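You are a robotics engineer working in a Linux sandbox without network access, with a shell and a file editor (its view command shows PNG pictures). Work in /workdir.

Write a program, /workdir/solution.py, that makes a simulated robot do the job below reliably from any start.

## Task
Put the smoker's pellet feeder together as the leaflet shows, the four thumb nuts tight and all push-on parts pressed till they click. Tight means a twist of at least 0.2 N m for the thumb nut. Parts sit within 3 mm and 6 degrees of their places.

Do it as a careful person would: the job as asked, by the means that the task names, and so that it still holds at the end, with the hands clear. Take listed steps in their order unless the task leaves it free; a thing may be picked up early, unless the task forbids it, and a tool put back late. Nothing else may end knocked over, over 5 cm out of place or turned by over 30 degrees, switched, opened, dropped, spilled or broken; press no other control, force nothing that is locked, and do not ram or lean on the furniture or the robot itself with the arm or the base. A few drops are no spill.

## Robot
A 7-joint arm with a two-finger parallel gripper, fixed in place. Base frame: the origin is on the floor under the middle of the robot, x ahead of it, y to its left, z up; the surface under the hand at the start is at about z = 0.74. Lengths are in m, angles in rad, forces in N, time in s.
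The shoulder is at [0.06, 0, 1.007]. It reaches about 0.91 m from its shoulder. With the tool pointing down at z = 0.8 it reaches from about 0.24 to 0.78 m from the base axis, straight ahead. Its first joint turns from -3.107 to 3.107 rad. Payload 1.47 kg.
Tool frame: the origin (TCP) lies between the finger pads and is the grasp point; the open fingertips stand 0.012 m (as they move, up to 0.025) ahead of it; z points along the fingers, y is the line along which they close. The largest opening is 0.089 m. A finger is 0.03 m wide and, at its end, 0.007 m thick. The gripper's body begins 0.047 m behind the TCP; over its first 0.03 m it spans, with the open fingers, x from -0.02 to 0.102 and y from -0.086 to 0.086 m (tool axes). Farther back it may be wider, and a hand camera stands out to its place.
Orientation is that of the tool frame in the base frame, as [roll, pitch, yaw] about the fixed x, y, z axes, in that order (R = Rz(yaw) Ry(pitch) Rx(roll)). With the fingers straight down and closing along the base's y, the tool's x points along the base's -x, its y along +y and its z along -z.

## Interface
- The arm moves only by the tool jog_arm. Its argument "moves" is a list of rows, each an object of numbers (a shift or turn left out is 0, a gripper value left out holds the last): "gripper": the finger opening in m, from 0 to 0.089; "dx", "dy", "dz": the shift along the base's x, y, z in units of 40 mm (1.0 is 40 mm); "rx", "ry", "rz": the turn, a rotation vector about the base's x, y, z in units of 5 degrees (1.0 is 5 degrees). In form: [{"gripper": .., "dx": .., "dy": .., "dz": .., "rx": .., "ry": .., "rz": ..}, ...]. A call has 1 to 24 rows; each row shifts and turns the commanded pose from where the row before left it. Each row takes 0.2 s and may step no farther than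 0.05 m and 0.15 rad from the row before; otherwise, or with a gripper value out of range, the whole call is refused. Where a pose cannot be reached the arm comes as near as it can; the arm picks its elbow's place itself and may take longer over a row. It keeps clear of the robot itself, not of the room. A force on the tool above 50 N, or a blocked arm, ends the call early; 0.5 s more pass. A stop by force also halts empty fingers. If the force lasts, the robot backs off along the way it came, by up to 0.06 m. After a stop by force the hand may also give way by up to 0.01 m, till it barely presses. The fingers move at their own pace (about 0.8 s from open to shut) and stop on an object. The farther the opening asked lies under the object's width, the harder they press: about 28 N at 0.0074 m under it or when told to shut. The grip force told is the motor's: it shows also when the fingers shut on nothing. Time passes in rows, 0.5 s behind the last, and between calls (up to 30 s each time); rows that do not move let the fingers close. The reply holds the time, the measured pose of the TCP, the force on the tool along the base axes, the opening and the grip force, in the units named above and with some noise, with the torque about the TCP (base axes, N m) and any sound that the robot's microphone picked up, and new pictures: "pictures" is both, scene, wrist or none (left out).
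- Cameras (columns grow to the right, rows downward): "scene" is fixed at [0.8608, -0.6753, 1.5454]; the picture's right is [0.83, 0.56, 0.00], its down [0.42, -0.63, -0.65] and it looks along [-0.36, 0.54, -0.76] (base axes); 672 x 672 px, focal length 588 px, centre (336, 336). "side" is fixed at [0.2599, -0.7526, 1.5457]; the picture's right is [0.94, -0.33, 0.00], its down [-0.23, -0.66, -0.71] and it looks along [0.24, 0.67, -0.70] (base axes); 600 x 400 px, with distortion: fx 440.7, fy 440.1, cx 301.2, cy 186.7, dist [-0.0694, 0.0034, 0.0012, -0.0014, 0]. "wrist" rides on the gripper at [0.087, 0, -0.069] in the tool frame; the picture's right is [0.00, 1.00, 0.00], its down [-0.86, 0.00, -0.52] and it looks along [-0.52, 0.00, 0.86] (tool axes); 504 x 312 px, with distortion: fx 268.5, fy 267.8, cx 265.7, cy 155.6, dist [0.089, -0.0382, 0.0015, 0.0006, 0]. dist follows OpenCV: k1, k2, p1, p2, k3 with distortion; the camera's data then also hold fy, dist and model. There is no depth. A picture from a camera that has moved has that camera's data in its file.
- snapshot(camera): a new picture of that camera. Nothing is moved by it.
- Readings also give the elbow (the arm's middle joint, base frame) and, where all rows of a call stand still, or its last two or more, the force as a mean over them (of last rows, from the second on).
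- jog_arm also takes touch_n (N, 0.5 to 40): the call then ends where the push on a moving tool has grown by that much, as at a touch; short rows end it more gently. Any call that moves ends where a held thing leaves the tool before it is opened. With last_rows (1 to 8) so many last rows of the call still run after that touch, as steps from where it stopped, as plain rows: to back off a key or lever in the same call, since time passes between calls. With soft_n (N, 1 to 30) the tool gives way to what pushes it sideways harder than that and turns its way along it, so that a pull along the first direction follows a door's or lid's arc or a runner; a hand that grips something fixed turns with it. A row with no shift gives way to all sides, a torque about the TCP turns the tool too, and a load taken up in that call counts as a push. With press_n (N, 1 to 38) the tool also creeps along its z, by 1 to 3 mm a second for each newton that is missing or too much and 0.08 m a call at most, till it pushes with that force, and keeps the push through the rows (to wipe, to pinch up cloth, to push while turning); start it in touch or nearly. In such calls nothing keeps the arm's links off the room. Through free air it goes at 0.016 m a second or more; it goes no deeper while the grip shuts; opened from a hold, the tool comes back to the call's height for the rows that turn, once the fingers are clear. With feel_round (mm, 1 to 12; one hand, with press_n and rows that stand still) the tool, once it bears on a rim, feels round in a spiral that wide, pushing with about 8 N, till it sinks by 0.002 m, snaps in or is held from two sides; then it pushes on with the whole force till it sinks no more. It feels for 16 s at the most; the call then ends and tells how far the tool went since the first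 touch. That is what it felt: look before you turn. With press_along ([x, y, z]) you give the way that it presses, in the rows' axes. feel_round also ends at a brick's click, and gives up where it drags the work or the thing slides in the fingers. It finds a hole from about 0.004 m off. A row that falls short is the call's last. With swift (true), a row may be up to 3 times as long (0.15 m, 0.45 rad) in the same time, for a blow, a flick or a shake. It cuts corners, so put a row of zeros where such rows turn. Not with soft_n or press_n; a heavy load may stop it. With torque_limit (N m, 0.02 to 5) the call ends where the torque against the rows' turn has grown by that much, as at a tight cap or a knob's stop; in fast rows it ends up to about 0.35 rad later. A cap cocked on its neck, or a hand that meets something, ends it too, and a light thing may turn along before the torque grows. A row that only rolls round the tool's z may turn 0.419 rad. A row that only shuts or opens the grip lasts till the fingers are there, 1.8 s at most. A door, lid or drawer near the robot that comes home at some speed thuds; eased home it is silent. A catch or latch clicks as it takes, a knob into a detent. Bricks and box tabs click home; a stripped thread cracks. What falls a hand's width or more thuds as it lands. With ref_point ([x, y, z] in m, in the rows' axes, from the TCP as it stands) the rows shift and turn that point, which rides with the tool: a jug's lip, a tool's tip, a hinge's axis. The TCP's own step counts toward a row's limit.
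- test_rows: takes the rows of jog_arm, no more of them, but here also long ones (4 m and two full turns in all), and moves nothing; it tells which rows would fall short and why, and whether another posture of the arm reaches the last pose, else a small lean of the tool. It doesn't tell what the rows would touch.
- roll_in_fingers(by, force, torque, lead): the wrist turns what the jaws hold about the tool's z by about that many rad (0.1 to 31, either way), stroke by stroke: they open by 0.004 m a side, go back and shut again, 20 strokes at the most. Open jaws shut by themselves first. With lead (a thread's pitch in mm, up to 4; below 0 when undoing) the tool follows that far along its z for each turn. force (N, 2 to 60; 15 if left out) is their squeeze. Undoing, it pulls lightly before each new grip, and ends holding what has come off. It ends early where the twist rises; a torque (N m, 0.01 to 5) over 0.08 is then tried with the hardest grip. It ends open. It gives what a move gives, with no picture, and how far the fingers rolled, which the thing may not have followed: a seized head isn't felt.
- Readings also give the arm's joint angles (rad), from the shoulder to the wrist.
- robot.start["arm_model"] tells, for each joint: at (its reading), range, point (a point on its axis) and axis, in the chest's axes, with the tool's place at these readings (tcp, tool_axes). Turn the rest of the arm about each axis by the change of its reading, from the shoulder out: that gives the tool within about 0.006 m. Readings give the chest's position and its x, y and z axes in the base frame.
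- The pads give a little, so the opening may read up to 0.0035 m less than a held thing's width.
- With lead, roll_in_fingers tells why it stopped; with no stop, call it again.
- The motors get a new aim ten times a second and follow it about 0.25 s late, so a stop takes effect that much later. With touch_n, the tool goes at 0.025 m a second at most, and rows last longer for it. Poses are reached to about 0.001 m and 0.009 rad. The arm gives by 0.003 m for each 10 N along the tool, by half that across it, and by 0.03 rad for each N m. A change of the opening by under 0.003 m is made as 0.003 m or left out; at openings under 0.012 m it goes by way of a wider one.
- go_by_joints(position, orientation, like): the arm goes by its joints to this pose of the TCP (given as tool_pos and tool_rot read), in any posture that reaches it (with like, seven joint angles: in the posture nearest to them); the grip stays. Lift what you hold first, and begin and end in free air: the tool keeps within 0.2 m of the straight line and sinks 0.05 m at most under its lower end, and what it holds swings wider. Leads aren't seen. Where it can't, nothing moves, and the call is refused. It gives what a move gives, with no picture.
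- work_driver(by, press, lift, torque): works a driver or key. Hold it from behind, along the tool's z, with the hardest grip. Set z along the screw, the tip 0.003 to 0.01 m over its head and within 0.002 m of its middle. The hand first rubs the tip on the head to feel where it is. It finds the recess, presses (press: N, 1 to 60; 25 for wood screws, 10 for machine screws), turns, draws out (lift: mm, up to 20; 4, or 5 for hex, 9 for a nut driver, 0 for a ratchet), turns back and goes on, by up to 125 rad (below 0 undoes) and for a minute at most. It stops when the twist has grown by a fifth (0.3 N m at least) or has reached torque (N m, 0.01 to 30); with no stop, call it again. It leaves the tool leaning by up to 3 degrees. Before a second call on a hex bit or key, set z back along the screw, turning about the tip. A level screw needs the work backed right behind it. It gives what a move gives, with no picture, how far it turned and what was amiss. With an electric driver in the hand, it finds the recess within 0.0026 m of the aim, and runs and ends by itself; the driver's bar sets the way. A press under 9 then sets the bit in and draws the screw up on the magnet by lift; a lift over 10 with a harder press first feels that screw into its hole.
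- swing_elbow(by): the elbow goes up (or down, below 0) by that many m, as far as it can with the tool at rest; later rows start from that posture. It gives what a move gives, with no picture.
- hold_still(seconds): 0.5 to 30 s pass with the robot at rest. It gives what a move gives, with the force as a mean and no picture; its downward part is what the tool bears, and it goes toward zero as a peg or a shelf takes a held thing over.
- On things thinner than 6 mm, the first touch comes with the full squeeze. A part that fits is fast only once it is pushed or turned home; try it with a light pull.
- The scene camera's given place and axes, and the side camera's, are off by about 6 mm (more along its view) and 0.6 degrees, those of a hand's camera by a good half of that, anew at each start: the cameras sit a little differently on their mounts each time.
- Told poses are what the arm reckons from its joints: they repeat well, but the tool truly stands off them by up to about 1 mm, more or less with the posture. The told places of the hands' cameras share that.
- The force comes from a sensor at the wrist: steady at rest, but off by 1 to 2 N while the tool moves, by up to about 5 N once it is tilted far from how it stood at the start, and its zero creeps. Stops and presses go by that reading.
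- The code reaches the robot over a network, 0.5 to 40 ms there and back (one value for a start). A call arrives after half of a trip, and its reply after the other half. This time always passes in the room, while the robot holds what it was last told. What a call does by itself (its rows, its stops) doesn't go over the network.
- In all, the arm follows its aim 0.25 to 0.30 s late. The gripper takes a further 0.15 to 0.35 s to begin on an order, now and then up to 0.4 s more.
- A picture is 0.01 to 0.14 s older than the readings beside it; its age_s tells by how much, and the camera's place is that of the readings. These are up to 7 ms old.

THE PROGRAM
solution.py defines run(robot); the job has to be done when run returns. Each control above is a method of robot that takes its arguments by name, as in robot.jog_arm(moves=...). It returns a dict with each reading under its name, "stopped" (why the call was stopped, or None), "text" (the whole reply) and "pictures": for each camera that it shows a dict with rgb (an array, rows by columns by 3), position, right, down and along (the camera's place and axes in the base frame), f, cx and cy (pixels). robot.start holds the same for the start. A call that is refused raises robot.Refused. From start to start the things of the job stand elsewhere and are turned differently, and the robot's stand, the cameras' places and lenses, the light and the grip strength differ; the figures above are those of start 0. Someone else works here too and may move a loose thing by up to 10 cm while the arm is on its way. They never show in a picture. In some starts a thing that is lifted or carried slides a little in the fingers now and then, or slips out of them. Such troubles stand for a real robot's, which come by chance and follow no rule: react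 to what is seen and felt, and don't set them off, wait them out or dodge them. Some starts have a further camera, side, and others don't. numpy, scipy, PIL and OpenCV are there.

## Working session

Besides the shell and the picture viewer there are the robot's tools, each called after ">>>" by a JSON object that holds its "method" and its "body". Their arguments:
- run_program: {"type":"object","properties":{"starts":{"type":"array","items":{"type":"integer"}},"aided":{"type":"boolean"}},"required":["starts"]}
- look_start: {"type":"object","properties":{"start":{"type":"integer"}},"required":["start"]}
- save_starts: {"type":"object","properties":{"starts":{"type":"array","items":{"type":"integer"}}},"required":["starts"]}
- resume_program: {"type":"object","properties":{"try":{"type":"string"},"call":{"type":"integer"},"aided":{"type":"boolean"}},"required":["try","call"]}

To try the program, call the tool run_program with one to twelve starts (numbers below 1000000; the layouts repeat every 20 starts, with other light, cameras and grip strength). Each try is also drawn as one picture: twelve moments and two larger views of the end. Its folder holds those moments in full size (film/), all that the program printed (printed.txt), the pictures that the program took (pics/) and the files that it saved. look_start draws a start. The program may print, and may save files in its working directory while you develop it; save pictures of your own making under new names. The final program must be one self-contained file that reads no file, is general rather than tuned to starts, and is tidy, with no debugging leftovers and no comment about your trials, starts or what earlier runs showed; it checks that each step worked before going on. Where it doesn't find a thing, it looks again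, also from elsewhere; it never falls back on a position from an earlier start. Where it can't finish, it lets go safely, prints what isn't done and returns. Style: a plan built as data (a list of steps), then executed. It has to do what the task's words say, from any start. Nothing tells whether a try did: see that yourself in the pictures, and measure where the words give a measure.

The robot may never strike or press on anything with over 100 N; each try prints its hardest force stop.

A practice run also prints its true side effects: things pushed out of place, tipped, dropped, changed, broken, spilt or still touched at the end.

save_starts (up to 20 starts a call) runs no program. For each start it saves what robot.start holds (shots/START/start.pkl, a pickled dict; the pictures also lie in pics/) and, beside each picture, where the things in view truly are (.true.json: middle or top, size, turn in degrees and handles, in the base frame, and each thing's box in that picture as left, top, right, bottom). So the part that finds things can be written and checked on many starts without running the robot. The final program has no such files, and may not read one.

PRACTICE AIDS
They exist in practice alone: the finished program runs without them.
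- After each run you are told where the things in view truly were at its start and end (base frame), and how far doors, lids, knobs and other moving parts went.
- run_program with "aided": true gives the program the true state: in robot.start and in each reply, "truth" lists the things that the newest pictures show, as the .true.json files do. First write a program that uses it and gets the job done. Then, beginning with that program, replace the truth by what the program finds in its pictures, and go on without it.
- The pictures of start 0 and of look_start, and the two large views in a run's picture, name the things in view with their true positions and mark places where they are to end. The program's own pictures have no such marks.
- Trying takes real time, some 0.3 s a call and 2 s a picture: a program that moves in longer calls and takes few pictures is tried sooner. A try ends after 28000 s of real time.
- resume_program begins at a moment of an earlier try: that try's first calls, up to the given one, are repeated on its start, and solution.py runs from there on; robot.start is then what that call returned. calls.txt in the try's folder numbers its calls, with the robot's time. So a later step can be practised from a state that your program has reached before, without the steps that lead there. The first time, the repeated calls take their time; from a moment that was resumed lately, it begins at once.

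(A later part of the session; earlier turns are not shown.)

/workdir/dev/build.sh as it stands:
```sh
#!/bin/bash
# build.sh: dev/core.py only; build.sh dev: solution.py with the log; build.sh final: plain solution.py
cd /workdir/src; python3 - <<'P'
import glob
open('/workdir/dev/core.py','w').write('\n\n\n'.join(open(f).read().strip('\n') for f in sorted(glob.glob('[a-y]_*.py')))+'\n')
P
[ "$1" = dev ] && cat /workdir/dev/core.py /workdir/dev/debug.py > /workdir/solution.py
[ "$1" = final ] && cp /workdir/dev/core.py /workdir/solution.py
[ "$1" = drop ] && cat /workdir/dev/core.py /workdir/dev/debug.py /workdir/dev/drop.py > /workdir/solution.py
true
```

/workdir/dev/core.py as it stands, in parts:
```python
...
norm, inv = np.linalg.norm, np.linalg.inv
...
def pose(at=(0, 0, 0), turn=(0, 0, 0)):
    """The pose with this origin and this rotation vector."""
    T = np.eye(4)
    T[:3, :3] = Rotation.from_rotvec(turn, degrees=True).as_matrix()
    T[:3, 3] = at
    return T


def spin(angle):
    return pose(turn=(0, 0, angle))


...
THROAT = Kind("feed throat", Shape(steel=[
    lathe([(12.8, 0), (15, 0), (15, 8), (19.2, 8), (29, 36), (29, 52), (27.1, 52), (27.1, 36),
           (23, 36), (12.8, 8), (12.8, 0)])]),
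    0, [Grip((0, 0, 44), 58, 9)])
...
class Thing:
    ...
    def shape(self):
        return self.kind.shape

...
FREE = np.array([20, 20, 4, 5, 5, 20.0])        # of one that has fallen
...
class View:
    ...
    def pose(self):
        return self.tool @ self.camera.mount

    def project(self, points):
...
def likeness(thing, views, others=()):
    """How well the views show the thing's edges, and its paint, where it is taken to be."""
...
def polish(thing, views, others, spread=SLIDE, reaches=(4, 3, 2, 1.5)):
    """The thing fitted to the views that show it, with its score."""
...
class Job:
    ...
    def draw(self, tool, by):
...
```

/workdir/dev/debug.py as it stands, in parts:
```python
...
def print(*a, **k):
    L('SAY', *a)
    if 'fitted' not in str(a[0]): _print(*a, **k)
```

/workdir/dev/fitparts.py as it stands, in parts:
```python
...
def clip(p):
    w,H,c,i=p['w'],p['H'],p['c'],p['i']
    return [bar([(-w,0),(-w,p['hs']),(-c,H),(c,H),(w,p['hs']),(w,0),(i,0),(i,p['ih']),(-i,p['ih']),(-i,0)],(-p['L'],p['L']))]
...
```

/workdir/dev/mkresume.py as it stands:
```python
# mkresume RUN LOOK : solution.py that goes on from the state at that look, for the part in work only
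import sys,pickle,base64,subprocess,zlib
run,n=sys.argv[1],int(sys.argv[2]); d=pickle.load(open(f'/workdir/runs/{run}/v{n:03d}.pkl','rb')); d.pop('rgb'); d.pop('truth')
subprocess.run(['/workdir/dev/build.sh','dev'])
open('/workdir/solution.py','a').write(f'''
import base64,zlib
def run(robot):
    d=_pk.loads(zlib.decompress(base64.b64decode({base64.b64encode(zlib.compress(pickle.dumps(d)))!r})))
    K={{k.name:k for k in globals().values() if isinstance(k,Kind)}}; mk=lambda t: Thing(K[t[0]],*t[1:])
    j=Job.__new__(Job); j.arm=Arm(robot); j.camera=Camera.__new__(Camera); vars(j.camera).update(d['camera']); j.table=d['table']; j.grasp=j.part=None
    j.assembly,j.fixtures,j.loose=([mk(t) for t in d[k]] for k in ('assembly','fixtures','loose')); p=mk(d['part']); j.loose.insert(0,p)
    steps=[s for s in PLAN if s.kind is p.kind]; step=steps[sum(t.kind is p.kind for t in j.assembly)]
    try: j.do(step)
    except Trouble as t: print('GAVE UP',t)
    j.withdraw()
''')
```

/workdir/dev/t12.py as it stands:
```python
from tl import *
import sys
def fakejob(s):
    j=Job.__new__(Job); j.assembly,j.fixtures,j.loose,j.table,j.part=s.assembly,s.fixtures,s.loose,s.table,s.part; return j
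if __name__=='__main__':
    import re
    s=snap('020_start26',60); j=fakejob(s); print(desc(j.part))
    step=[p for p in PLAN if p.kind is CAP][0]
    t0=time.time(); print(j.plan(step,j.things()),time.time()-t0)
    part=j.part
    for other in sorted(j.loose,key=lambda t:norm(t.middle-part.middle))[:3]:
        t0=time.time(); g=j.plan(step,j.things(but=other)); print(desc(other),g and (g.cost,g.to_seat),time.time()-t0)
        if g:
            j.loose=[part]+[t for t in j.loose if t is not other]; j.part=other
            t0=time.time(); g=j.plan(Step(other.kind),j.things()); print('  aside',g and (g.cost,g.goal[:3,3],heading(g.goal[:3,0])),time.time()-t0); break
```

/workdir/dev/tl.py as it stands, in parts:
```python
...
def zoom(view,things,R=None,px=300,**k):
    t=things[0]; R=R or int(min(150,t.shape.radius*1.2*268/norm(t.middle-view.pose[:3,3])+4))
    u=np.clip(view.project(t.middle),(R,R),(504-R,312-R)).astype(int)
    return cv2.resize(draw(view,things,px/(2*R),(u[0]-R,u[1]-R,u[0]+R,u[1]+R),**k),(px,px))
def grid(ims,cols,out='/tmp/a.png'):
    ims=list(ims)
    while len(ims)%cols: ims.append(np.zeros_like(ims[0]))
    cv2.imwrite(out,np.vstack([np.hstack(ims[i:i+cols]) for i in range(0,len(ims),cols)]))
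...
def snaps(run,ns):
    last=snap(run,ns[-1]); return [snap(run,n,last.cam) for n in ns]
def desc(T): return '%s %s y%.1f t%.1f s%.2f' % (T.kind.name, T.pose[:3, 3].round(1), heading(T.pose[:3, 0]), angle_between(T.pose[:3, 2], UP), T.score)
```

```bash
cd /workdir; grep -v "^   #\|^  look\|^   feel\| gap\| seen\| seat" runs/023_start45/log.txt | cut -c1-150; n=$(grep -n "MAKE ROOM" runs/023_start45/log.txt | tail -1 | cut -d: -f1); W=150 dev/lg 023_start45 $n $((n+16))
```

```text
STEP igniter cpu 1 t 265.7
TROUBLE the hand can't get at it
 MAKE ROOM
STEP auger cpu 4 t 267.1
   unwind
 approach auger [705.3  60.7 768.8] y-85.8 t90.0 s0.56 cost 5.8 False
   shut
 took auger [705.1  60.2 769.3] y-86.0 t90.0 s0.56 hold [ 2.8   0.3  21.54]
 PUT DOWN [403.64 447.14 755.85] 89.99999999999999
   open 41
 search
 IDENT igniter [666.9  69.5 747.5] y-10.2 t90.0 s0.73 => igniter [666.7  70.  747.5] y-10.8 t90.0 s0.73 foot 740 cpu 9
 SEARCH -> igniter [666.7  70.  747.5] y-10.8 t90.0 s0.73
 approach igniter [666.7  69.5 747.5] y-11.0 t90.0 s0.73 cost 289.3 False
   shut
 took igniter [666.8  70.7 747.5] y-10.4 t88.6 s0.73 hold [-12.85 -27.01  21.63]
 PUT DOWN [353.42 115.51 747.54] 89.99999999999999
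   open 62.5
 search
 IDENT igniter [354.6 116.  747.5] y89.8 t90.0 s0.71 => igniter [352.8 116.  747.5] y89.6 t90.0 s0.74 foot 740 cpu 6
 SEARCH -> igniter [352.8 116.  747.5] y89.6 t90.0 s0.74
 approach igniter [352.3 115.7 747.5] y89.5 t90.0 s0.74 cost 199.2 False
   shut
 took igniter [353.4 116.  747. ] y89.4 t87.5 s0.74 hold [-44.81  -0.    19.26]
 PUT DOWN [380.42  78.61 747.54] 89.99999999999999
   open 25
 search
 IDENT igniter [382.4  79.7 747.5] y-179.2 t90.0 s0.71 => igniter [381.1  79.1 747.5] y180.0 t90.0 s0.69 foot 740 cpu 6
 SEARCH -> igniter [381.1  79.1 747.5] y180.0 t90.0 s0.69
 approach igniter [380.5  77.9 747.5] y-179.7 t90.0 s0.69 cost 39.3 True
   shut
 took igniter [380.9  79.7 747.3] y-179.4 t89.1 s0.69 hold [-27.25   0.39  47.98]
   open 25
 confirmed igniter [623.5 152.2 752.8] y29.9 t0.0 s0.69
 MAKE ROOM
STEP auger cpu 4 t 267.1
 #3 272.3 [535.8 1.8 1019.6] y180.1 l31.0 F [-0.1,0.2,0.1] Mz -0.03 w88.8 g0 j-0.8,-0.5,0.8 
 look 2 call 4 truth [705. 60. 769.] -85.0 t11
 #5 276.1 [707. 64. 891.3] y95.1 l0.3 F [0.0,0.1,0.0] Mz -0.01 w45.9 g0 j-2.5,-0.9,2.1 
 unwind
 #6 278.1 [667.6 59.6 1099.1] y95.0 l0.4 F [-0.2,0.0,0.1] Mz -0.01 w45.9 g0 j-2.6,-0.8,2.1 
 #7 281.7 [539.9 0.6 1099.9] y179.9 l0.2 F [0.0,0.2,0.2] Mz -0.01 w45.9 g0 j-0.3,0.0,0.3 
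 #8 285.3 [706.5 63.8 891.8] y94.9 l0.4 F [-0.2,0.0,0.0] Mz -0.01 w45.9 g0 j0.0,0.7,0.1 
 look 3 call 9 truth [705. 60. 769.] -85.0 t11
 seen auger [705.2 60.8 768.8] y-85.8 t90.0 s0.67
 #10 289.9 [704.9 62.8 839.9] y94.4 l0.2 F [0.2,0.0,0.0] Mz 0.0 w45.9 g0 j0.0,0.7,0.1 
 look 4 call 11 truth [705. 60. 769.] -85.0 t11
 seen auger [705.3 60.7 768.8] y-85.8 t90.0 s0.64
 approach auger [705.3 60.7 768.8] y-85.8 t90.0 s0.56 cost 5.8 False
 #12 294.6 [704.8 62. 825.7] y94.4 l0.2 F [-0.2,0.0,-0.1] Mz 0.0 w45.9 g0 j0.0,0.8,0.1 
 #13 295.7 [705.5 62.8 825.6] y94.4 l0.2 F [-0.1,0.1,-0.2] Mz 0.0 w45.9 g0 j0.0,0.8,0.1 
```

```bash
cd /workdir; grep -n -B2 "can't get" runs/022_start48/log.txt | head -8 | cut -c1-120; python3 dev/mkresume.py 022_start48 40
```

```text
134- IDENT igniter [660.3 -61.6 747.7] y-168.7 t90.0 s0.71 => igniter [660.5 -61.3 747.7] y-168.5 t90.0 s0.69 foot 740 c
135- SEARCH -> igniter [660.5 -61.3 747.7] y-168.5 t90.0 s0.69
136:TROUBLE the hand can't get at it
--
151- IDENT igniter [660.2 -61.1 747.7] y-168.5 t90.0 s0.74 => igniter [660.7 -61.3 747.7] y-168.3 t90.0 s0.68 foot 740 c
152- SEARCH -> igniter [660.7 -61.3 747.7] y-168.3 t90.0 s0.68
153:TROUBLE the hand can't get at it
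--
```

>>> {"method": "resume_program", "body": {"try": "022_start48", "call": 85, "aided": true}}

```text
start 48: the program ran to its end; ended at 527 s after 139 calls; force stops 0; side effects: none; picture: runs/024_start48/film.png
truly, at the start (base frame, m): fire pot middle [0.462, 0.258, 0.761], turned -58.0 degrees; burn grate middle [0.464, 0.367, 0.769], turned -108.0 degrees; auger middle [0.686, 0.047, 0.769], turned -90.0 degrees; trough cover middle [0.73, 0.219, 0.759], turned -89.0 degrees; feed throat middle [0.733, 0.366, 0.766], turned -103.0 degrees; finger guard middle [0.563, 0.316, 0.757], turned -83.0 degrees; gear motor middle [0.702, -0.249, 0.803], turned -84.0 degrees; igniter middle [0.627, -0.434, 0.779], turned -109.0 degrees; bearing cap middle [0.69, -0.145, 0.749], turned -88.0 degrees; coupling clip middle [0.439, -0.267, 0.75], turned -75.0 degrees; cooling fan middle [0.44, -0.125, 0.75], turned -120.0 degrees; fan cowl middle [0.83, -0.349, 0.756], turned -120.0 degrees; thumb nut middle [0.518, -0.366, 0.771], turned -109.0 degrees; thumb nut middle [0.499, -0.423, 0.771], turned -109.0 degrees; thumb nut middle [0.575, -0.385, 0.771], turned -109.0 degrees; thumb nut middle [0.556, -0.442, 0.771], turned -109.0 degrees
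truly, at the end (base frame, m): fire pot middle [0.57, 0.127, 0.77], turned -21.0 degrees; burn grate middle [0.464, 0.367, 0.769], turned -108.0 degrees; auger middle [0.337, 0.219, 0.755], turned 30.0 degrees; trough cover middle [0.73, 0.219, 0.759], turned -89.0 degrees; feed throat middle [0.733, 0.366, 0.766], turned -103.0 degrees; finger guard middle [0.563, 0.316, 0.757], turned -83.0 degrees; gear motor middle [0.702, -0.249, 0.803], turned -84.0 degrees; igniter middle [0.624, 0.152, 0.78], turned 146.0 degrees; bearing cap middle [0.69, -0.145, 0.749], turned -88.0 degrees; coupling clip middle [0.439, -0.267, 0.75], turned -75.0 degrees; cooling fan middle [0.44, -0.125, 0.75], turned -120.0 degrees; fan cowl middle [0.83, -0.349, 0.756], turned -120.0 degrees; thumb nut middle [0.518, -0.366, 0.771], turned -109.0 degrees; thumb nut middle [0.499, -0.423, 0.771], turned -109.0 degrees; thumb nut middle [0.575, -0.385, 0.771], turned -109.0 degrees; thumb nut middle [0.556, -0.442, 0.771], turned -109.0 degrees
trouble at call 3 the hand can't get at it
trouble at call 52 the hand can't get at it
```

```bash
cd /workdir; grep -v "^   #\|^  look\|^   feel\| gap\| seen\| seat\|shut\|open" runs/024_start48/log.txt | cut -c1-150; n=$(grep -n "MAKE ROOM" runs/024_start48/log.txt | tail -1 | cut -d: -f1); W=150 dev/lg 024_start48 $n $((n+16))
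```

```text
STEP igniter cpu 1 t 200.2
TROUBLE the hand can't get at it
 MAKE ROOM
STEP auger cpu 6 t 201.6
 approach auger [686.   46.8 768.9] y-89.4 t90.0 s0.65 cost 7.3 False
 took auger [686.   46.3 769.3] y-89.5 t90.0 s0.65 hold [ 2.69  0.1  21.71]
 PUT DOWN [337.63 219.11 755.98] 89.99999999999999
 search
 IDENT igniter [660.7 -61.5 747.7] y-168.7 t90.0 s0.73 => igniter [660.4 -61.2 747.7] y-168.9 t90.0 s0.68 foot 740 cpu 7
 IDENT igniter [653.1 -30.9 751.9] y9.8 t0.0 s0.46 => igniter [660.7 -61.1 747.7] y-168.5 t90.0 s0.68 foot 740 cpu 7
 IDENT igniter [653.8 -13.8 751.9] y-1.9 t0.0 s0.40 => igniter [660.9 -61.4 747.7] y-168.5 t90.0 s0.71 foot 740 cpu 7
 SEARCH -> igniter [660.9 -61.4 747.7] y-168.5 t90.0 s0.71
TROUBLE the hand can't get at it
 MAKE ROOM
 search
 IDENT igniter [663.9 -66.4 747.7] y-169.2 t90.0 s0.68 => igniter [664.8 -66.1 747.7] y-168.7 t90.0 s0.68 foot 740 cpu 7
 SEARCH -> igniter [664.8 -66.1 747.7] y-168.7 t90.0 s0.68
 approach igniter [664.8 -66.  747.7] y-169.1 t90.0 s0.68 cost 293.2 False
 took igniter [665.5 -65.6 747.8] y-168.2 t88.2 s0.68 hold [-17.34   0.33  19.5 ]
 PUT DOWN [ 326.7  -371.57  747.67] 89.99999999999999
 search
   unwind
 IDENT igniter [ 325.9 -371.2  747.7] y90.7 t90.0 s0.69 => igniter [ 326.  -371.5  747.7] y90.3 t90.0 s0.68 foot 740 cpu 6
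 SEARCH -> igniter [ 326.  -371.5  747.7] y90.3 t90.0 s0.68
 approach igniter [ 326.8 -371.5  747.7] y90.4 t90.0 s0.68 cost 40.1 True
 took igniter [ 326.4 -371.4  747.6] y89.7 t89.5 s0.68 hold [28.29  0.74 49.62]
 confirmed igniter [623.7 152.8 752.9] y-0.1 t0.0 s0.68
 MAKE ROOM
 #52 341.4 [652.3 -16.5 892.8] y97.0 l0.4 F [0.1,0.2,0.0] Mz -0.01 w88.8 g0 j-0.8,0.8,1.0 
 #53 344.5 [651.2 -31.4 893.1] y15.1 l0.3 F [-0.1,-0.4,0.2] Mz -0.01 w88.8 g0 j-0.6,0.6,0.7 
 open 0
 #54 346.1 [651.2 -31.5 893.1] y15.1 l0.3 F [0.2,-0.2,-0.1] Mz -0.01 w0.0 g21 j-0.6,0.6,0.7 
 #55 348.5 [651.2 -32. 799.6] y15.1 l0.4 F [0.0,-0.1,-0.1] Mz 0.0 w0.0 g21 j-0.5,0.7,0.5 
 feel [-0. -0. -25.] 3
 #56 351.7 [652.1 -32. 779.5] y15.1 l0.4 F [-0.1,-0.3,0.7] Mz -0.02 w0.0 g21 j-0.3,0.7,0.3 S13 touch was asked; the commanded pose now lies on the row
 #57 356.2 [749.8 -114.9 776.4] y15.1 l0.3 F [-0.1,-0.1,0.1] Mz 0.0 w0.0 g21 j-0.3,1.1,0.2 
 #58 357.4 [750.6 -115.2 816.5] y15.1 l0.2 F [0.1,0.0,-0.1] Mz -0.01 w0.0 g21 j-0.3,1.0,0.2 
 search
 #60 362.8 [529.3 -1.1 1014.6] y179.9 l30.7 F [0.4,0.1,0.5] Mz -0.02 w88.8 g0 j-0.3,-0.4,0.3 
 #61 363.7 [529.7 -1.1 1014.7] y179.7 l30.7 F [0.4,-0.1,0.5] Mz 0.0 w88.8 g0 j-0.3,-0.4,0.3 
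 #62 364.7 [529.7 -1.1 1014.7] y179.7 l30.7 F [0.3,0.1,0.4] Mz -0.02 w88.8 g0 j-0.3,-0.4,0.3 
 look 19 call 63 truth [660. -39. 748.] 11.0 t90
 #64 367.3 [716.7 -176.5 964.1] y165.6 l30.9 F [0.3,0.3,0.4] Mz -0.04 w88.8 g0 j-0.4,0.4,0.1 
 look 20 call 65 truth [660. -39. 748.] 11.0 t90
```

```bash
cd /workdir; python3 dev/mkresume.py 022_start43 139
```

```text
(no output)
```

>>> {"method": "resume_program", "body": {"try": "022_start43", "call": 427, "aided": true}}

```text
start 43: the program ran to its end; ended at 2187 s after 392 calls; force stops 0; side effects: none; picture: runs/025_start43/film.png
truly, at the start (base frame, m): fire pot middle [0.509, 0.258, 0.761], turned -61.0 degrees; burn grate middle [0.444, 0.373, 0.769], turned -84.0 degrees; auger middle [0.684, -0.02, 0.769], turned -91.0 degrees; trough cover middle [0.717, 0.167, 0.759], turned -82.0 degrees; feed throat middle [0.778, 0.375, 0.766], turned -78.0 degrees; finger guard middle [0.604, 0.226, 0.757], turned -62.0 degrees; gear motor middle [0.709, -0.248, 0.803], turned -91.0 degrees; igniter middle [0.6, -0.424, 0.779], turned -107.0 degrees; bearing cap middle [0.748, -0.047, 0.749], turned -81.0 degrees; coupling clip middle [0.447, -0.15, 0.75], turned -93.0 degrees; cooling fan middle [0.529, -0.242, 0.75], turned -101.0 degrees; fan cowl middle [0.845, -0.266, 0.756], turned -105.0 degrees; thumb nut middle [0.489, -0.359, 0.771], turned -107.0 degrees; thumb nut middle [0.472, -0.417, 0.771], turned -107.0 degrees; thumb nut middle [0.546, -0.376, 0.771], turned -107.0 degrees; thumb nut middle [0.529, -0.434, 0.771], turned -107.0 degrees
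truly, at the end (base frame, m): fire pot middle [0.57, 0.127, 0.77], turned -20.0 degrees; burn grate middle [0.571, 0.127, 0.781], turned -135.0 degrees; auger middle [0.57, 0.006, 0.812], turned -90.0 degrees; trough cover middle [0.57, 0.018, 0.827], turned -90.0 degrees; feed throat middle [0.778, 0.375, 0.766], turned -78.0 degrees; finger guard middle [0.604, 0.226, 0.757], turned -62.0 degrees; gear motor middle [0.571, -0.119, 0.812], turned -91.0 degrees; igniter middle [0.624, 0.152, 0.78], turned -47.0 degrees; bearing cap middle [0.57, -0.052, 0.827], turned -90.0 degrees; coupling clip middle [0.526, -0.106, 0.764], turned -66.0 degrees; cooling fan middle [0.529, -0.242, 0.75], turned -101.0 degrees; fan cowl middle [0.845, -0.266, 0.756], turned -105.0 degrees; thumb nut middle [0.534, 0.058, 0.836], turned -61.0 degrees; thumb nut middle [0.512, -0.128, 0.778], turned -83.0 degrees; thumb nut middle [0.606, 0.058, 0.836], turned -55.0 degrees; thumb nut middle [0.628, -0.128, 0.778], turned -80.0 degrees
trouble at call 3 the hand can't get at it
trouble at call 22 a move was refused: it found no way there; nothing moved
trouble at call 24 the hand can't get at it
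trouble at call 46 the hand can't get at it
trouble at call 85 the hand can't get at it
trouble at call 105 the hand can't get at it
trouble at call 127 the hand can't get at it
trouble at call 149 the hand can't get at it
trouble at call 223 the hand can't get at it
trouble at call 315 it isn't to be seen
trouble at call 391 it isn't to be seen
GAVE UP it isn't to be seen
```

```bash
cd /workdir; cat > dev/br <<'E'
#!/bin/bash
grep -v "^   #\|^  look\|^   feel\| gap\| seen\| seat\|shut\|open" /workdir/runs/$1/log.txt | cut -c1-${W:-150}
E
chmod +x dev/br; dev/br 025_start43 | head -40; python3 dev/mkresume.py 022_start43 318
```

```text
STEP coupling clip cpu 1 t 897.2
TROUBLE the hand can't get at it
 MAKE ROOM
 search
   unwind
TROUBLE a move was refused: it found no way there; nothing moved
 IDENT coupling clip [ 533.8 -102.5  768.9] y115.5 t118.5 s0.74 => coupling clip [ 533.6 -102.2  768.9] y115.1 t118.5 s0.73 foot 753 cpu 13
 SEARCH -> coupling clip [ 533.6 -102.2  768.9] y115.1 t118.5 s0.73
TROUBLE the hand can't get at it
 MAKE ROOM
   unwind
 search
 IDENT coupling clip [ 534.2 -102.5  768.9] y114.2 t118.5 s0.73 => coupling clip [ 533.8 -102.7  768.9] y114.3 t118.5 s0.73 foot 753 cpu 16
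 SEARCH -> coupling clip [ 533.8 -102.7  768.9] y114.3 t118.5 s0.73
TROUBLE the hand can't get at it
 MAKE ROOM
 search
 IDENT coupling clip [ 534.1 -102.3  768.4] y115.2 t118.5 s0.73 => coupling clip [ 533.9 -102.7  768.4] y115.4 t118.5 s0.72 foot 753 cpu 17
 SEARCH -> coupling clip [ 533.9 -102.7  768.4] y115.4 t118.5 s0.72
TROUBLE the hand can't get at it
 MAKE ROOM
 search
 IDENT coupling clip [ 534.  -102.7  768.9] y115.9 t118.5 s0.72 => coupling clip [ 534.  -102.6  768.9] y114.2 t118.5 s0.72 foot 753 cpu 12
 SEARCH -> coupling clip [ 534.  -102.6  768.9] y114.2 t118.5 s0.72
TROUBLE the hand can't get at it
 MAKE ROOM
   unwind
 search
 IDENT coupling clip [ 534.3 -102.7  768.9] y115.8 t118.5 s0.72 => coupling clip [ 533.9 -102.7  768.9] y113.6 t118.5 s0.71 foot 753 cpu 17
 SEARCH -> coupling clip [ 533.9 -102.7  768.9] y113.6 t118.5 s0.71
TROUBLE the hand can't get at it
 MAKE ROOM
 search
   unwind
 IDENT coupling clip [ 534.3 -102.5  768.9] y115.7 t118.5 s0.73 => coupling clip [ 533.8 -102.8  768.9] y113.9 t118.5 s0.71 foot 753 cpu 16
 SEARCH -> coupling clip [ 533.8 -102.8  768.9] y113.9 t118.5 s0.71
TROUBLE the hand can't get at it
 MAKE ROOM
   unwind
 search
```

>>> {"method": "resume_program", "body": {"try": "022_start43", "call": 859, "aided": true}}

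```text
start 43: the program ran to its end; ended at 2458 s after 48 calls; force stops 0; side effects: none; picture: runs/026_start43/film.png
truly, at the start (base frame, m): fire pot middle [0.509, 0.258, 0.761], turned -61.0 degrees; burn grate middle [0.444, 0.373, 0.769], turned -84.0 degrees; auger middle [0.684, -0.02, 0.769], turned -91.0 degrees; trough cover middle [0.717, 0.167, 0.759], turned -82.0 degrees; feed throat middle [0.778, 0.375, 0.766], turned -78.0 degrees; finger guard middle [0.604, 0.226, 0.757], turned -62.0 degrees; gear motor middle [0.709, -0.248, 0.803], turned -91.0 degrees; igniter middle [0.6, -0.424, 0.779], turned -107.0 degrees; bearing cap middle [0.748, -0.047, 0.749], turned -81.0 degrees; coupling clip middle [0.447, -0.15, 0.75], turned -93.0 degrees; cooling fan middle [0.529, -0.242, 0.75], turned -101.0 degrees; fan cowl middle [0.845, -0.266, 0.756], turned -105.0 degrees; thumb nut middle [0.489, -0.359, 0.771], turned -107.0 degrees; thumb nut middle [0.472, -0.417, 0.771], turned -107.0 degrees; thumb nut middle [0.546, -0.376, 0.771], turned -107.0 degrees; thumb nut middle [0.529, -0.434, 0.771], turned -107.0 degrees
truly, at the end (base frame, m): fire pot middle [0.57, 0.127, 0.77], turned -20.0 degrees; burn grate middle [0.571, 0.127, 0.781], turned -135.0 degrees; auger middle [0.57, 0.006, 0.812], turned -90.0 degrees; trough cover middle [0.57, 0.018, 0.827], turned -90.0 degrees; feed throat middle [0.778, 0.375, 0.766], turned -78.0 degrees; finger guard middle [0.604, 0.226, 0.757], turned -62.0 degrees; gear motor middle [0.57, -0.118, 0.812], turned -90.0 degrees; igniter middle [0.624, 0.152, 0.78], turned -47.0 degrees; bearing cap middle [0.57, -0.052, 0.827], turned -90.0 degrees; coupling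 clip middle [0.523, -0.105, 0.764], turned -66.0 degrees; cooling fan middle [0.569, -0.127, 0.873], turned -91.0 degrees; fan cowl middle [0.57, -0.128, 0.873], turned -151.0 degrees; thumb nut middle [0.534, 0.058, 0.836], turned -61.0 degrees; thumb nut middle [0.512, -0.128, 0.778], turned -83.0 degrees; thumb nut middle [0.606, 0.058, 0.836], turned -55.0 degrees; thumb nut middle [0.628, -0.128, 0.778], turned -80.0 degrees
trouble at call 3 the hand can't get at it
```

```bash
cd /workdir; dev/br 026_start43 | head -30; python3 dev/mkresume.py 022_start50 305
```

```text
STEP fan cowl cpu 1 t 2335.8
TROUBLE the hand can't get at it
 MAKE ROOM
 search
 IDENT fan cowl [ 783.4 -248.3  740.5] y0.4 t0.0 s0.78 => fan cowl [ 783.7 -248.1  740.5] y0.5 t0.0 s0.81 foot 741 cpu 16
 SEARCH -> fan cowl [ 783.7 -248.1  740.5] y0.5 t0.0 s0.81
 approach fan cowl [ 783.6 -248.2  740.5] y0.3 t0.0 s0.81 cost 21.3 True
 took fan cowl [ 783.6 -248.6  740.9] y0.4 t0.0 s0.81 hold [-8.81  0.05 30.97]
 confirmed fan cowl [ 569.5 -127.7  857.5] y-30.8 t0.0 s0.81
```

>>> {"method": "resume_program", "body": {"try": "022_start50", "call": 1004, "aided": true}}

```text
start 50: the program ran to its end; ended at 3426 s after 386 calls; force stops 0; side effects: none; picture: runs/027_start50/film.png
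truly, at the start (base frame, m): fire pot middle [0.469, 0.242, 0.761], turned -117.0 degrees; burn grate middle [0.403, 0.326, 0.769], turned -84.0 degrees; auger middle [0.698, 0.004, 0.769], turned -97.0 degrees; trough cover middle [0.697, 0.262, 0.759], turned -95.0 degrees; feed throat middle [0.641, 0.4, 0.766], turned -112.0 degrees; finger guard middle [0.583, 0.306, 0.757], turned -93.0 degrees; gear motor middle [0.693, -0.243, 0.803], turned -85.0 degrees; igniter middle [0.634, -0.375, 0.779], turned -65.0 degrees; bearing cap middle [0.727, -0.17, 0.749], turned -82.0 degrees; coupling clip middle [0.41, -0.138, 0.75], turned -79.0 degrees; cooling fan middle [0.523, -0.222, 0.75], turned -60.0 degrees; fan cowl middle [0.743, -0.335, 0.756], turned -80.0 degrees; thumb nut middle [0.508, -0.402, 0.771], turned -65.0 degrees; thumb nut middle [0.533, -0.456, 0.771], turned -65.0 degrees; thumb nut middle [0.562, -0.376, 0.771], turned -65.0 degrees; thumb nut middle [0.588, -0.43, 0.771], turned -65.0 degrees
truly, at the end (base frame, m): fire pot middle [0.57, 0.128, 0.77], turned -103.0 degrees; burn grate middle [0.571, 0.128, 0.781], turned -90.0 degrees; auger middle [0.57, 0.005, 0.812], turned -90.0 degrees; trough cover middle [0.57, 0.018, 0.827], turned -90.0 degrees; feed throat middle [0.57, -0.014, 0.861], turned 123.0 degrees; finger guard middle [0.583, 0.306, 0.757], turned -93.0 degrees; gear motor middle [0.571, -0.119, 0.812], turned -90.0 degrees; igniter middle [0.624, 0.152, 0.78], turned 146.0 degrees; bearing cap middle [0.571, -0.052, 0.827], turned 90.0 degrees; coupling clip middle [0.571, -0.082, 0.814], turned -90.0 degrees; cooling fan middle [0.571, -0.129, 0.872], turned -30.0 degrees; fan cowl middle [0.571, -0.129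, 0.873], turned -151.0 degrees; thumb nut middle [0.606, 0.058, 0.836], turned -25.0 degrees; thumb nut middle [0.534, 0.058, 0.836], turned -21.0 degrees; thumb nut middle [0.512, -0.128, 0.778], turned 168.0 degrees; thumb nut middle [0.628, -0.128, 0.778], turned -40.0 degrees
trouble at call 3 the hand can't get at it
trouble at call 89 it isn't to be seen
trouble at call 174 it isn't to be seen
trouble at call 247 it isn't to be seen
```

```bash
cd /workdir; dev/br 027_start50 | head -30
```

```text
STEP feed throat cpu 2 t 2329.3
TROUBLE the hand can't get at it
 MAKE ROOM
 search
   unwind
 IDENT feed throat [667.2  -6.9 755.8] y16.9 t70.8 s0.48 => feed throat [668.7  40.2 757.1] y-21.8 t57.2 s0.47 foot 745 cpu 24
 IDENT feed throat [671.3 -12.5 755.8] y21.3 t70.8 s0.52 => feed throat [661.3 -11.4 755.1] y-170.6 t62.8 s0.46 foot 742 cpu 23
   unwind
   unwind
 IDENT feed throat [671.3 -12.3 755.8] y21.2 t70.8 s0.51 => feed throat [669.9  39.  755.3] y-25.6 t56.4 s0.48 foot 743 cpu 23
 search
 IDENT feed throat [667.1  -7.1 755.8] y17.0 t70.8 s0.48 => feed throat [668.3  40.  756.1] y-22.4 t56.1 s0.49 foot 744 cpu 24
 IDENT feed throat [671.7 -12.9 755.8] y21.4 t70.8 s0.50 => feed throat [669.   42.3 756.8] y-24.6 t60.6 s0.48 foot 744 cpu 24
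 IDENT feed throat [569.7 127.2 740.4] y-0.3 t0.0 s0.71 => feed throat [569.5 127.4 740.4] y2.8 t0.0 s0.67 foot 740 cpu 26
   unwind
 IDENT feed throat [662.3  15.5 740.4] y8.0 t0.0 s0.47 => feed throat [660.8 -11.7 754.9] y-170.4 t63.2 s0.46 foot 741 cpu 23
 search
   unwind
 IDENT feed throat [672.1 -13.2 755.8] y22.8 t70.8 s0.51 => feed throat [668.7  43.  760.9] y162.1 t71.3 s0.47 foot 745 cpu 22
 IDENT feed throat [570.4 126.5 740.4] y-6.8 t0.0 s0.73 => feed throat [571.  126.3 740.4] y-4.9 t0.0 s0.63 foot 740 cpu 29
 IDENT feed throat [661.7  15.5 740.4] y-10.7 t0.0 s0.45 => feed throat [670.2  43.6 758.2] y161.8 t69.1 s0.48 foot 743 cpu 22
 search
   unwind
 IDENT feed throat [665.7  -7.4 755.8] y14.8 t70.8 s0.49 => feed throat [664.9  -8.4 755.8] y15.8 t70.8 s0.44 foot 740 cpu 21
 IDENT feed throat [638.2  21.2 755.8] y-94.3 t70.8 s0.51 => feed throat [668.4  38.9 754.4] y-22.5 t57.0 s0.48 foot 742 cpu 22
   unwind
 IDENT feed throat [638.3  22.  755.8] y-93.3 t70.8 s0.51 => feed throat [635.3  19.4 758.4] y-95.4 t76.5 s0.51 foot 739 cpu 23
 SEARCH -> feed throat [635.3  19.4 758.4] y-96.4 t76.5 s0.51
 approach feed throat [620.7  22.7 758.4] y-98.3 t76.5 s0.51 cost 42.6 False
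 took feed throat [622.   22.5 758.3] y-98.1 t75.9 s0.51 hold [-32.72   0.15  38.51]
```

```bash
cd /workdir; grep -n "look\|IDENT" runs/027_start50/log.txt | sed -n 1,14p | cut -c1-110; cat > dev/t27.py <<'E'
from t12 import *
S=snaps('027_start50',[5,6,7]); s=S[0]; V=[x.view for x in S]
tr=[t for t in s.d['truth'] if 'throat' in t['name']][0]; print(tr)
c=np.array(tr['centre'])*1e3
best=None
for h in range(0,360,15):
    T=pose(c)@spin(h)@pose(turn=(0,tr['tilt'],0))@pose((0,0,-26)); t=polish(Thing(THROAT,T),V,s.things,FREE)
    if best is None or t.score>best.score: best=t
print(desc(best),best.foot,likeness(best,V,s.things))
grid([zoom(v,[best],px=380,others=s.things) for v in V]+[cv2.resize(draw(v,[],380/(2*R),(u[0]-R,u[1]-R,u[0]+R,u[1]+R)),(380,380)) for v in V for R in [int(best.shape.radius*1.2*268/norm(best.middle-v.pose[:3,3])+4)] for u in [np.clip(v.project(best.middle),(R,R),(504-R,312-R)).astype(int)]],3)
E
dev/r t27.py
```

```text
4:  look 1 call 2 truth [652.  17. 770.] 84.0 t94
16:  look 2 call 10 truth [652.  17. 770.] 84.0 t94
18:  look 3 call 12 truth [652.  17. 770.] 84.0 t94
20:  look 4 call 14 truth [652.  17. 770.] 84.0 t94
22:  look 5 call 16 truth [652.  17. 770.] 84.0 t94
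28:  look 6 call 21 truth [652.  17. 770.] 84.0 t94
30:  look 7 call 23 truth [652.  17. 770.] 84.0 t94
31: IDENT feed throat [667.2  -6.9 755.8] y16.9 t70.8 s0.48 => feed throat [668.7  40.2 757.1] y-21.8 t57.2 s0
33:  look 8 call 25 truth [652.  17. 770.] 84.0 t94
35:  look 9 call 27 truth [652.  17. 770.] 84.0 t94
37:  look 10 call 29 truth [652.  17. 770.] 84.0 t94
39:  look 11 call 31 truth [652.  17. 770.] 84.0 t94
41:  look 12 call 33 truth [652.  17. 770.] 84.0 t94
43:  look 13 call 35 truth [652.  17. 770.] 84.0 t94
{'name': 'feed throat', 'centre': [0.652, 0.017, 0.77], 'size': [0.058, 0.058, 0.052], 'yaw': 84.0, 'tilt': 94, 'foot_top_z': [0.732, 0.808]}
feed throat [626.7  20.2 772.3] y-169.0 t93.8 s0.77 739.9684395749942 [0.76 0.79]
```

View /tmp/a.png

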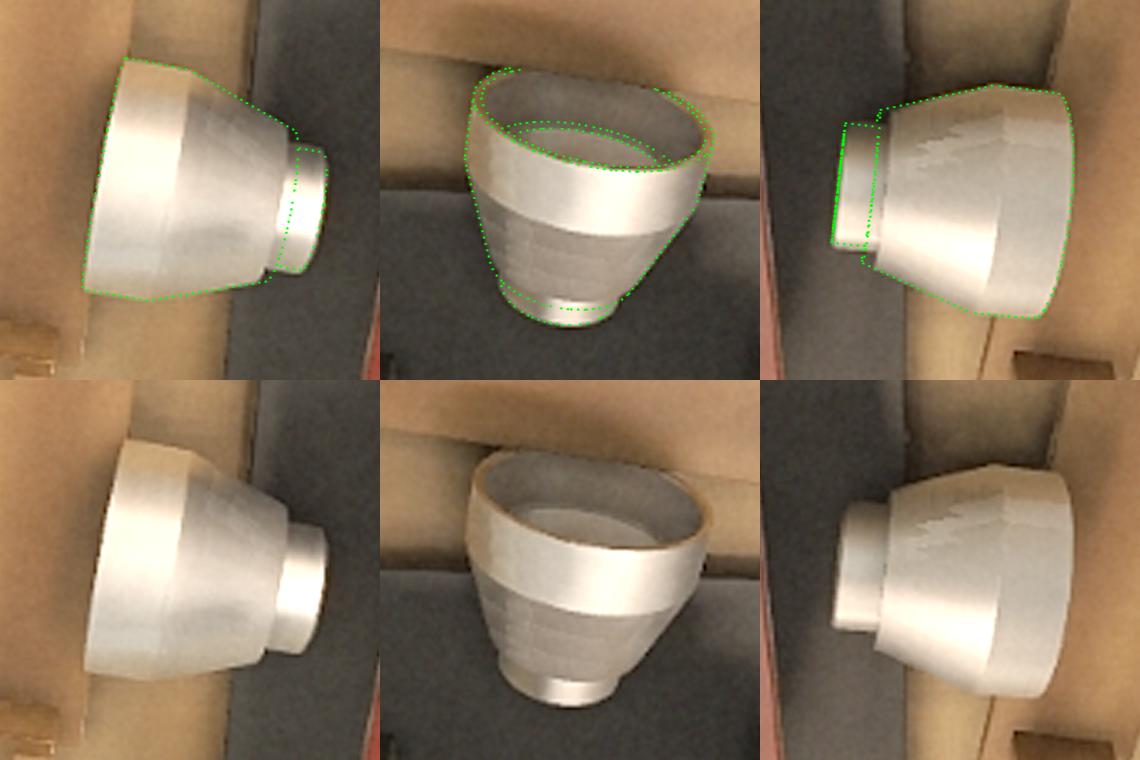

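```bash
cd /workdir && wc -l src/*.py && grep -n "leaning" src/*.py && cat dev/build.sh
```

```text
  169 src/a_geometry.py
  185 src/b_parts.py
  259 src/c_vision.py
  184 src/d_search.py
  224 src/e_planning.py
  148 src/f_arm.py
  585 src/g_job.py
 1754 total
src/d_search.py:157:    leaning = [pose(turn=(lean, 0, 0)) for lean in (30, 60, 120, 150) if kind is not AUGER]
src/d_search.py:159:    for count, rest in enumerate(kind.rests + leaning):
#!/bin/bash
# build.sh: dev/core.py only; build.sh dev: solution.py with the log; build.sh final: plain solution.py
cd /workdir/src; python3 - <<'P'
import glob
open('/workdir/dev/core.py','w').write('\n\n\n'.join(open(f).read().strip('\n') for f in sorted(glob.glob('[a-y]_*.py')))+'\n')
P
[ "$1" = dev ] && cat /workdir/dev/core.py /workdir/dev/debug.py > /workdir/solution.py
[ "$1" = final ] && cp /workdir/dev/core.py /workdir/solution.py
[ "$1" = drop ] && cat /workdir/dev/core.py /workdir/dev/debug.py /workdir/dev/drop.py > /workdir/solution.py
true
```

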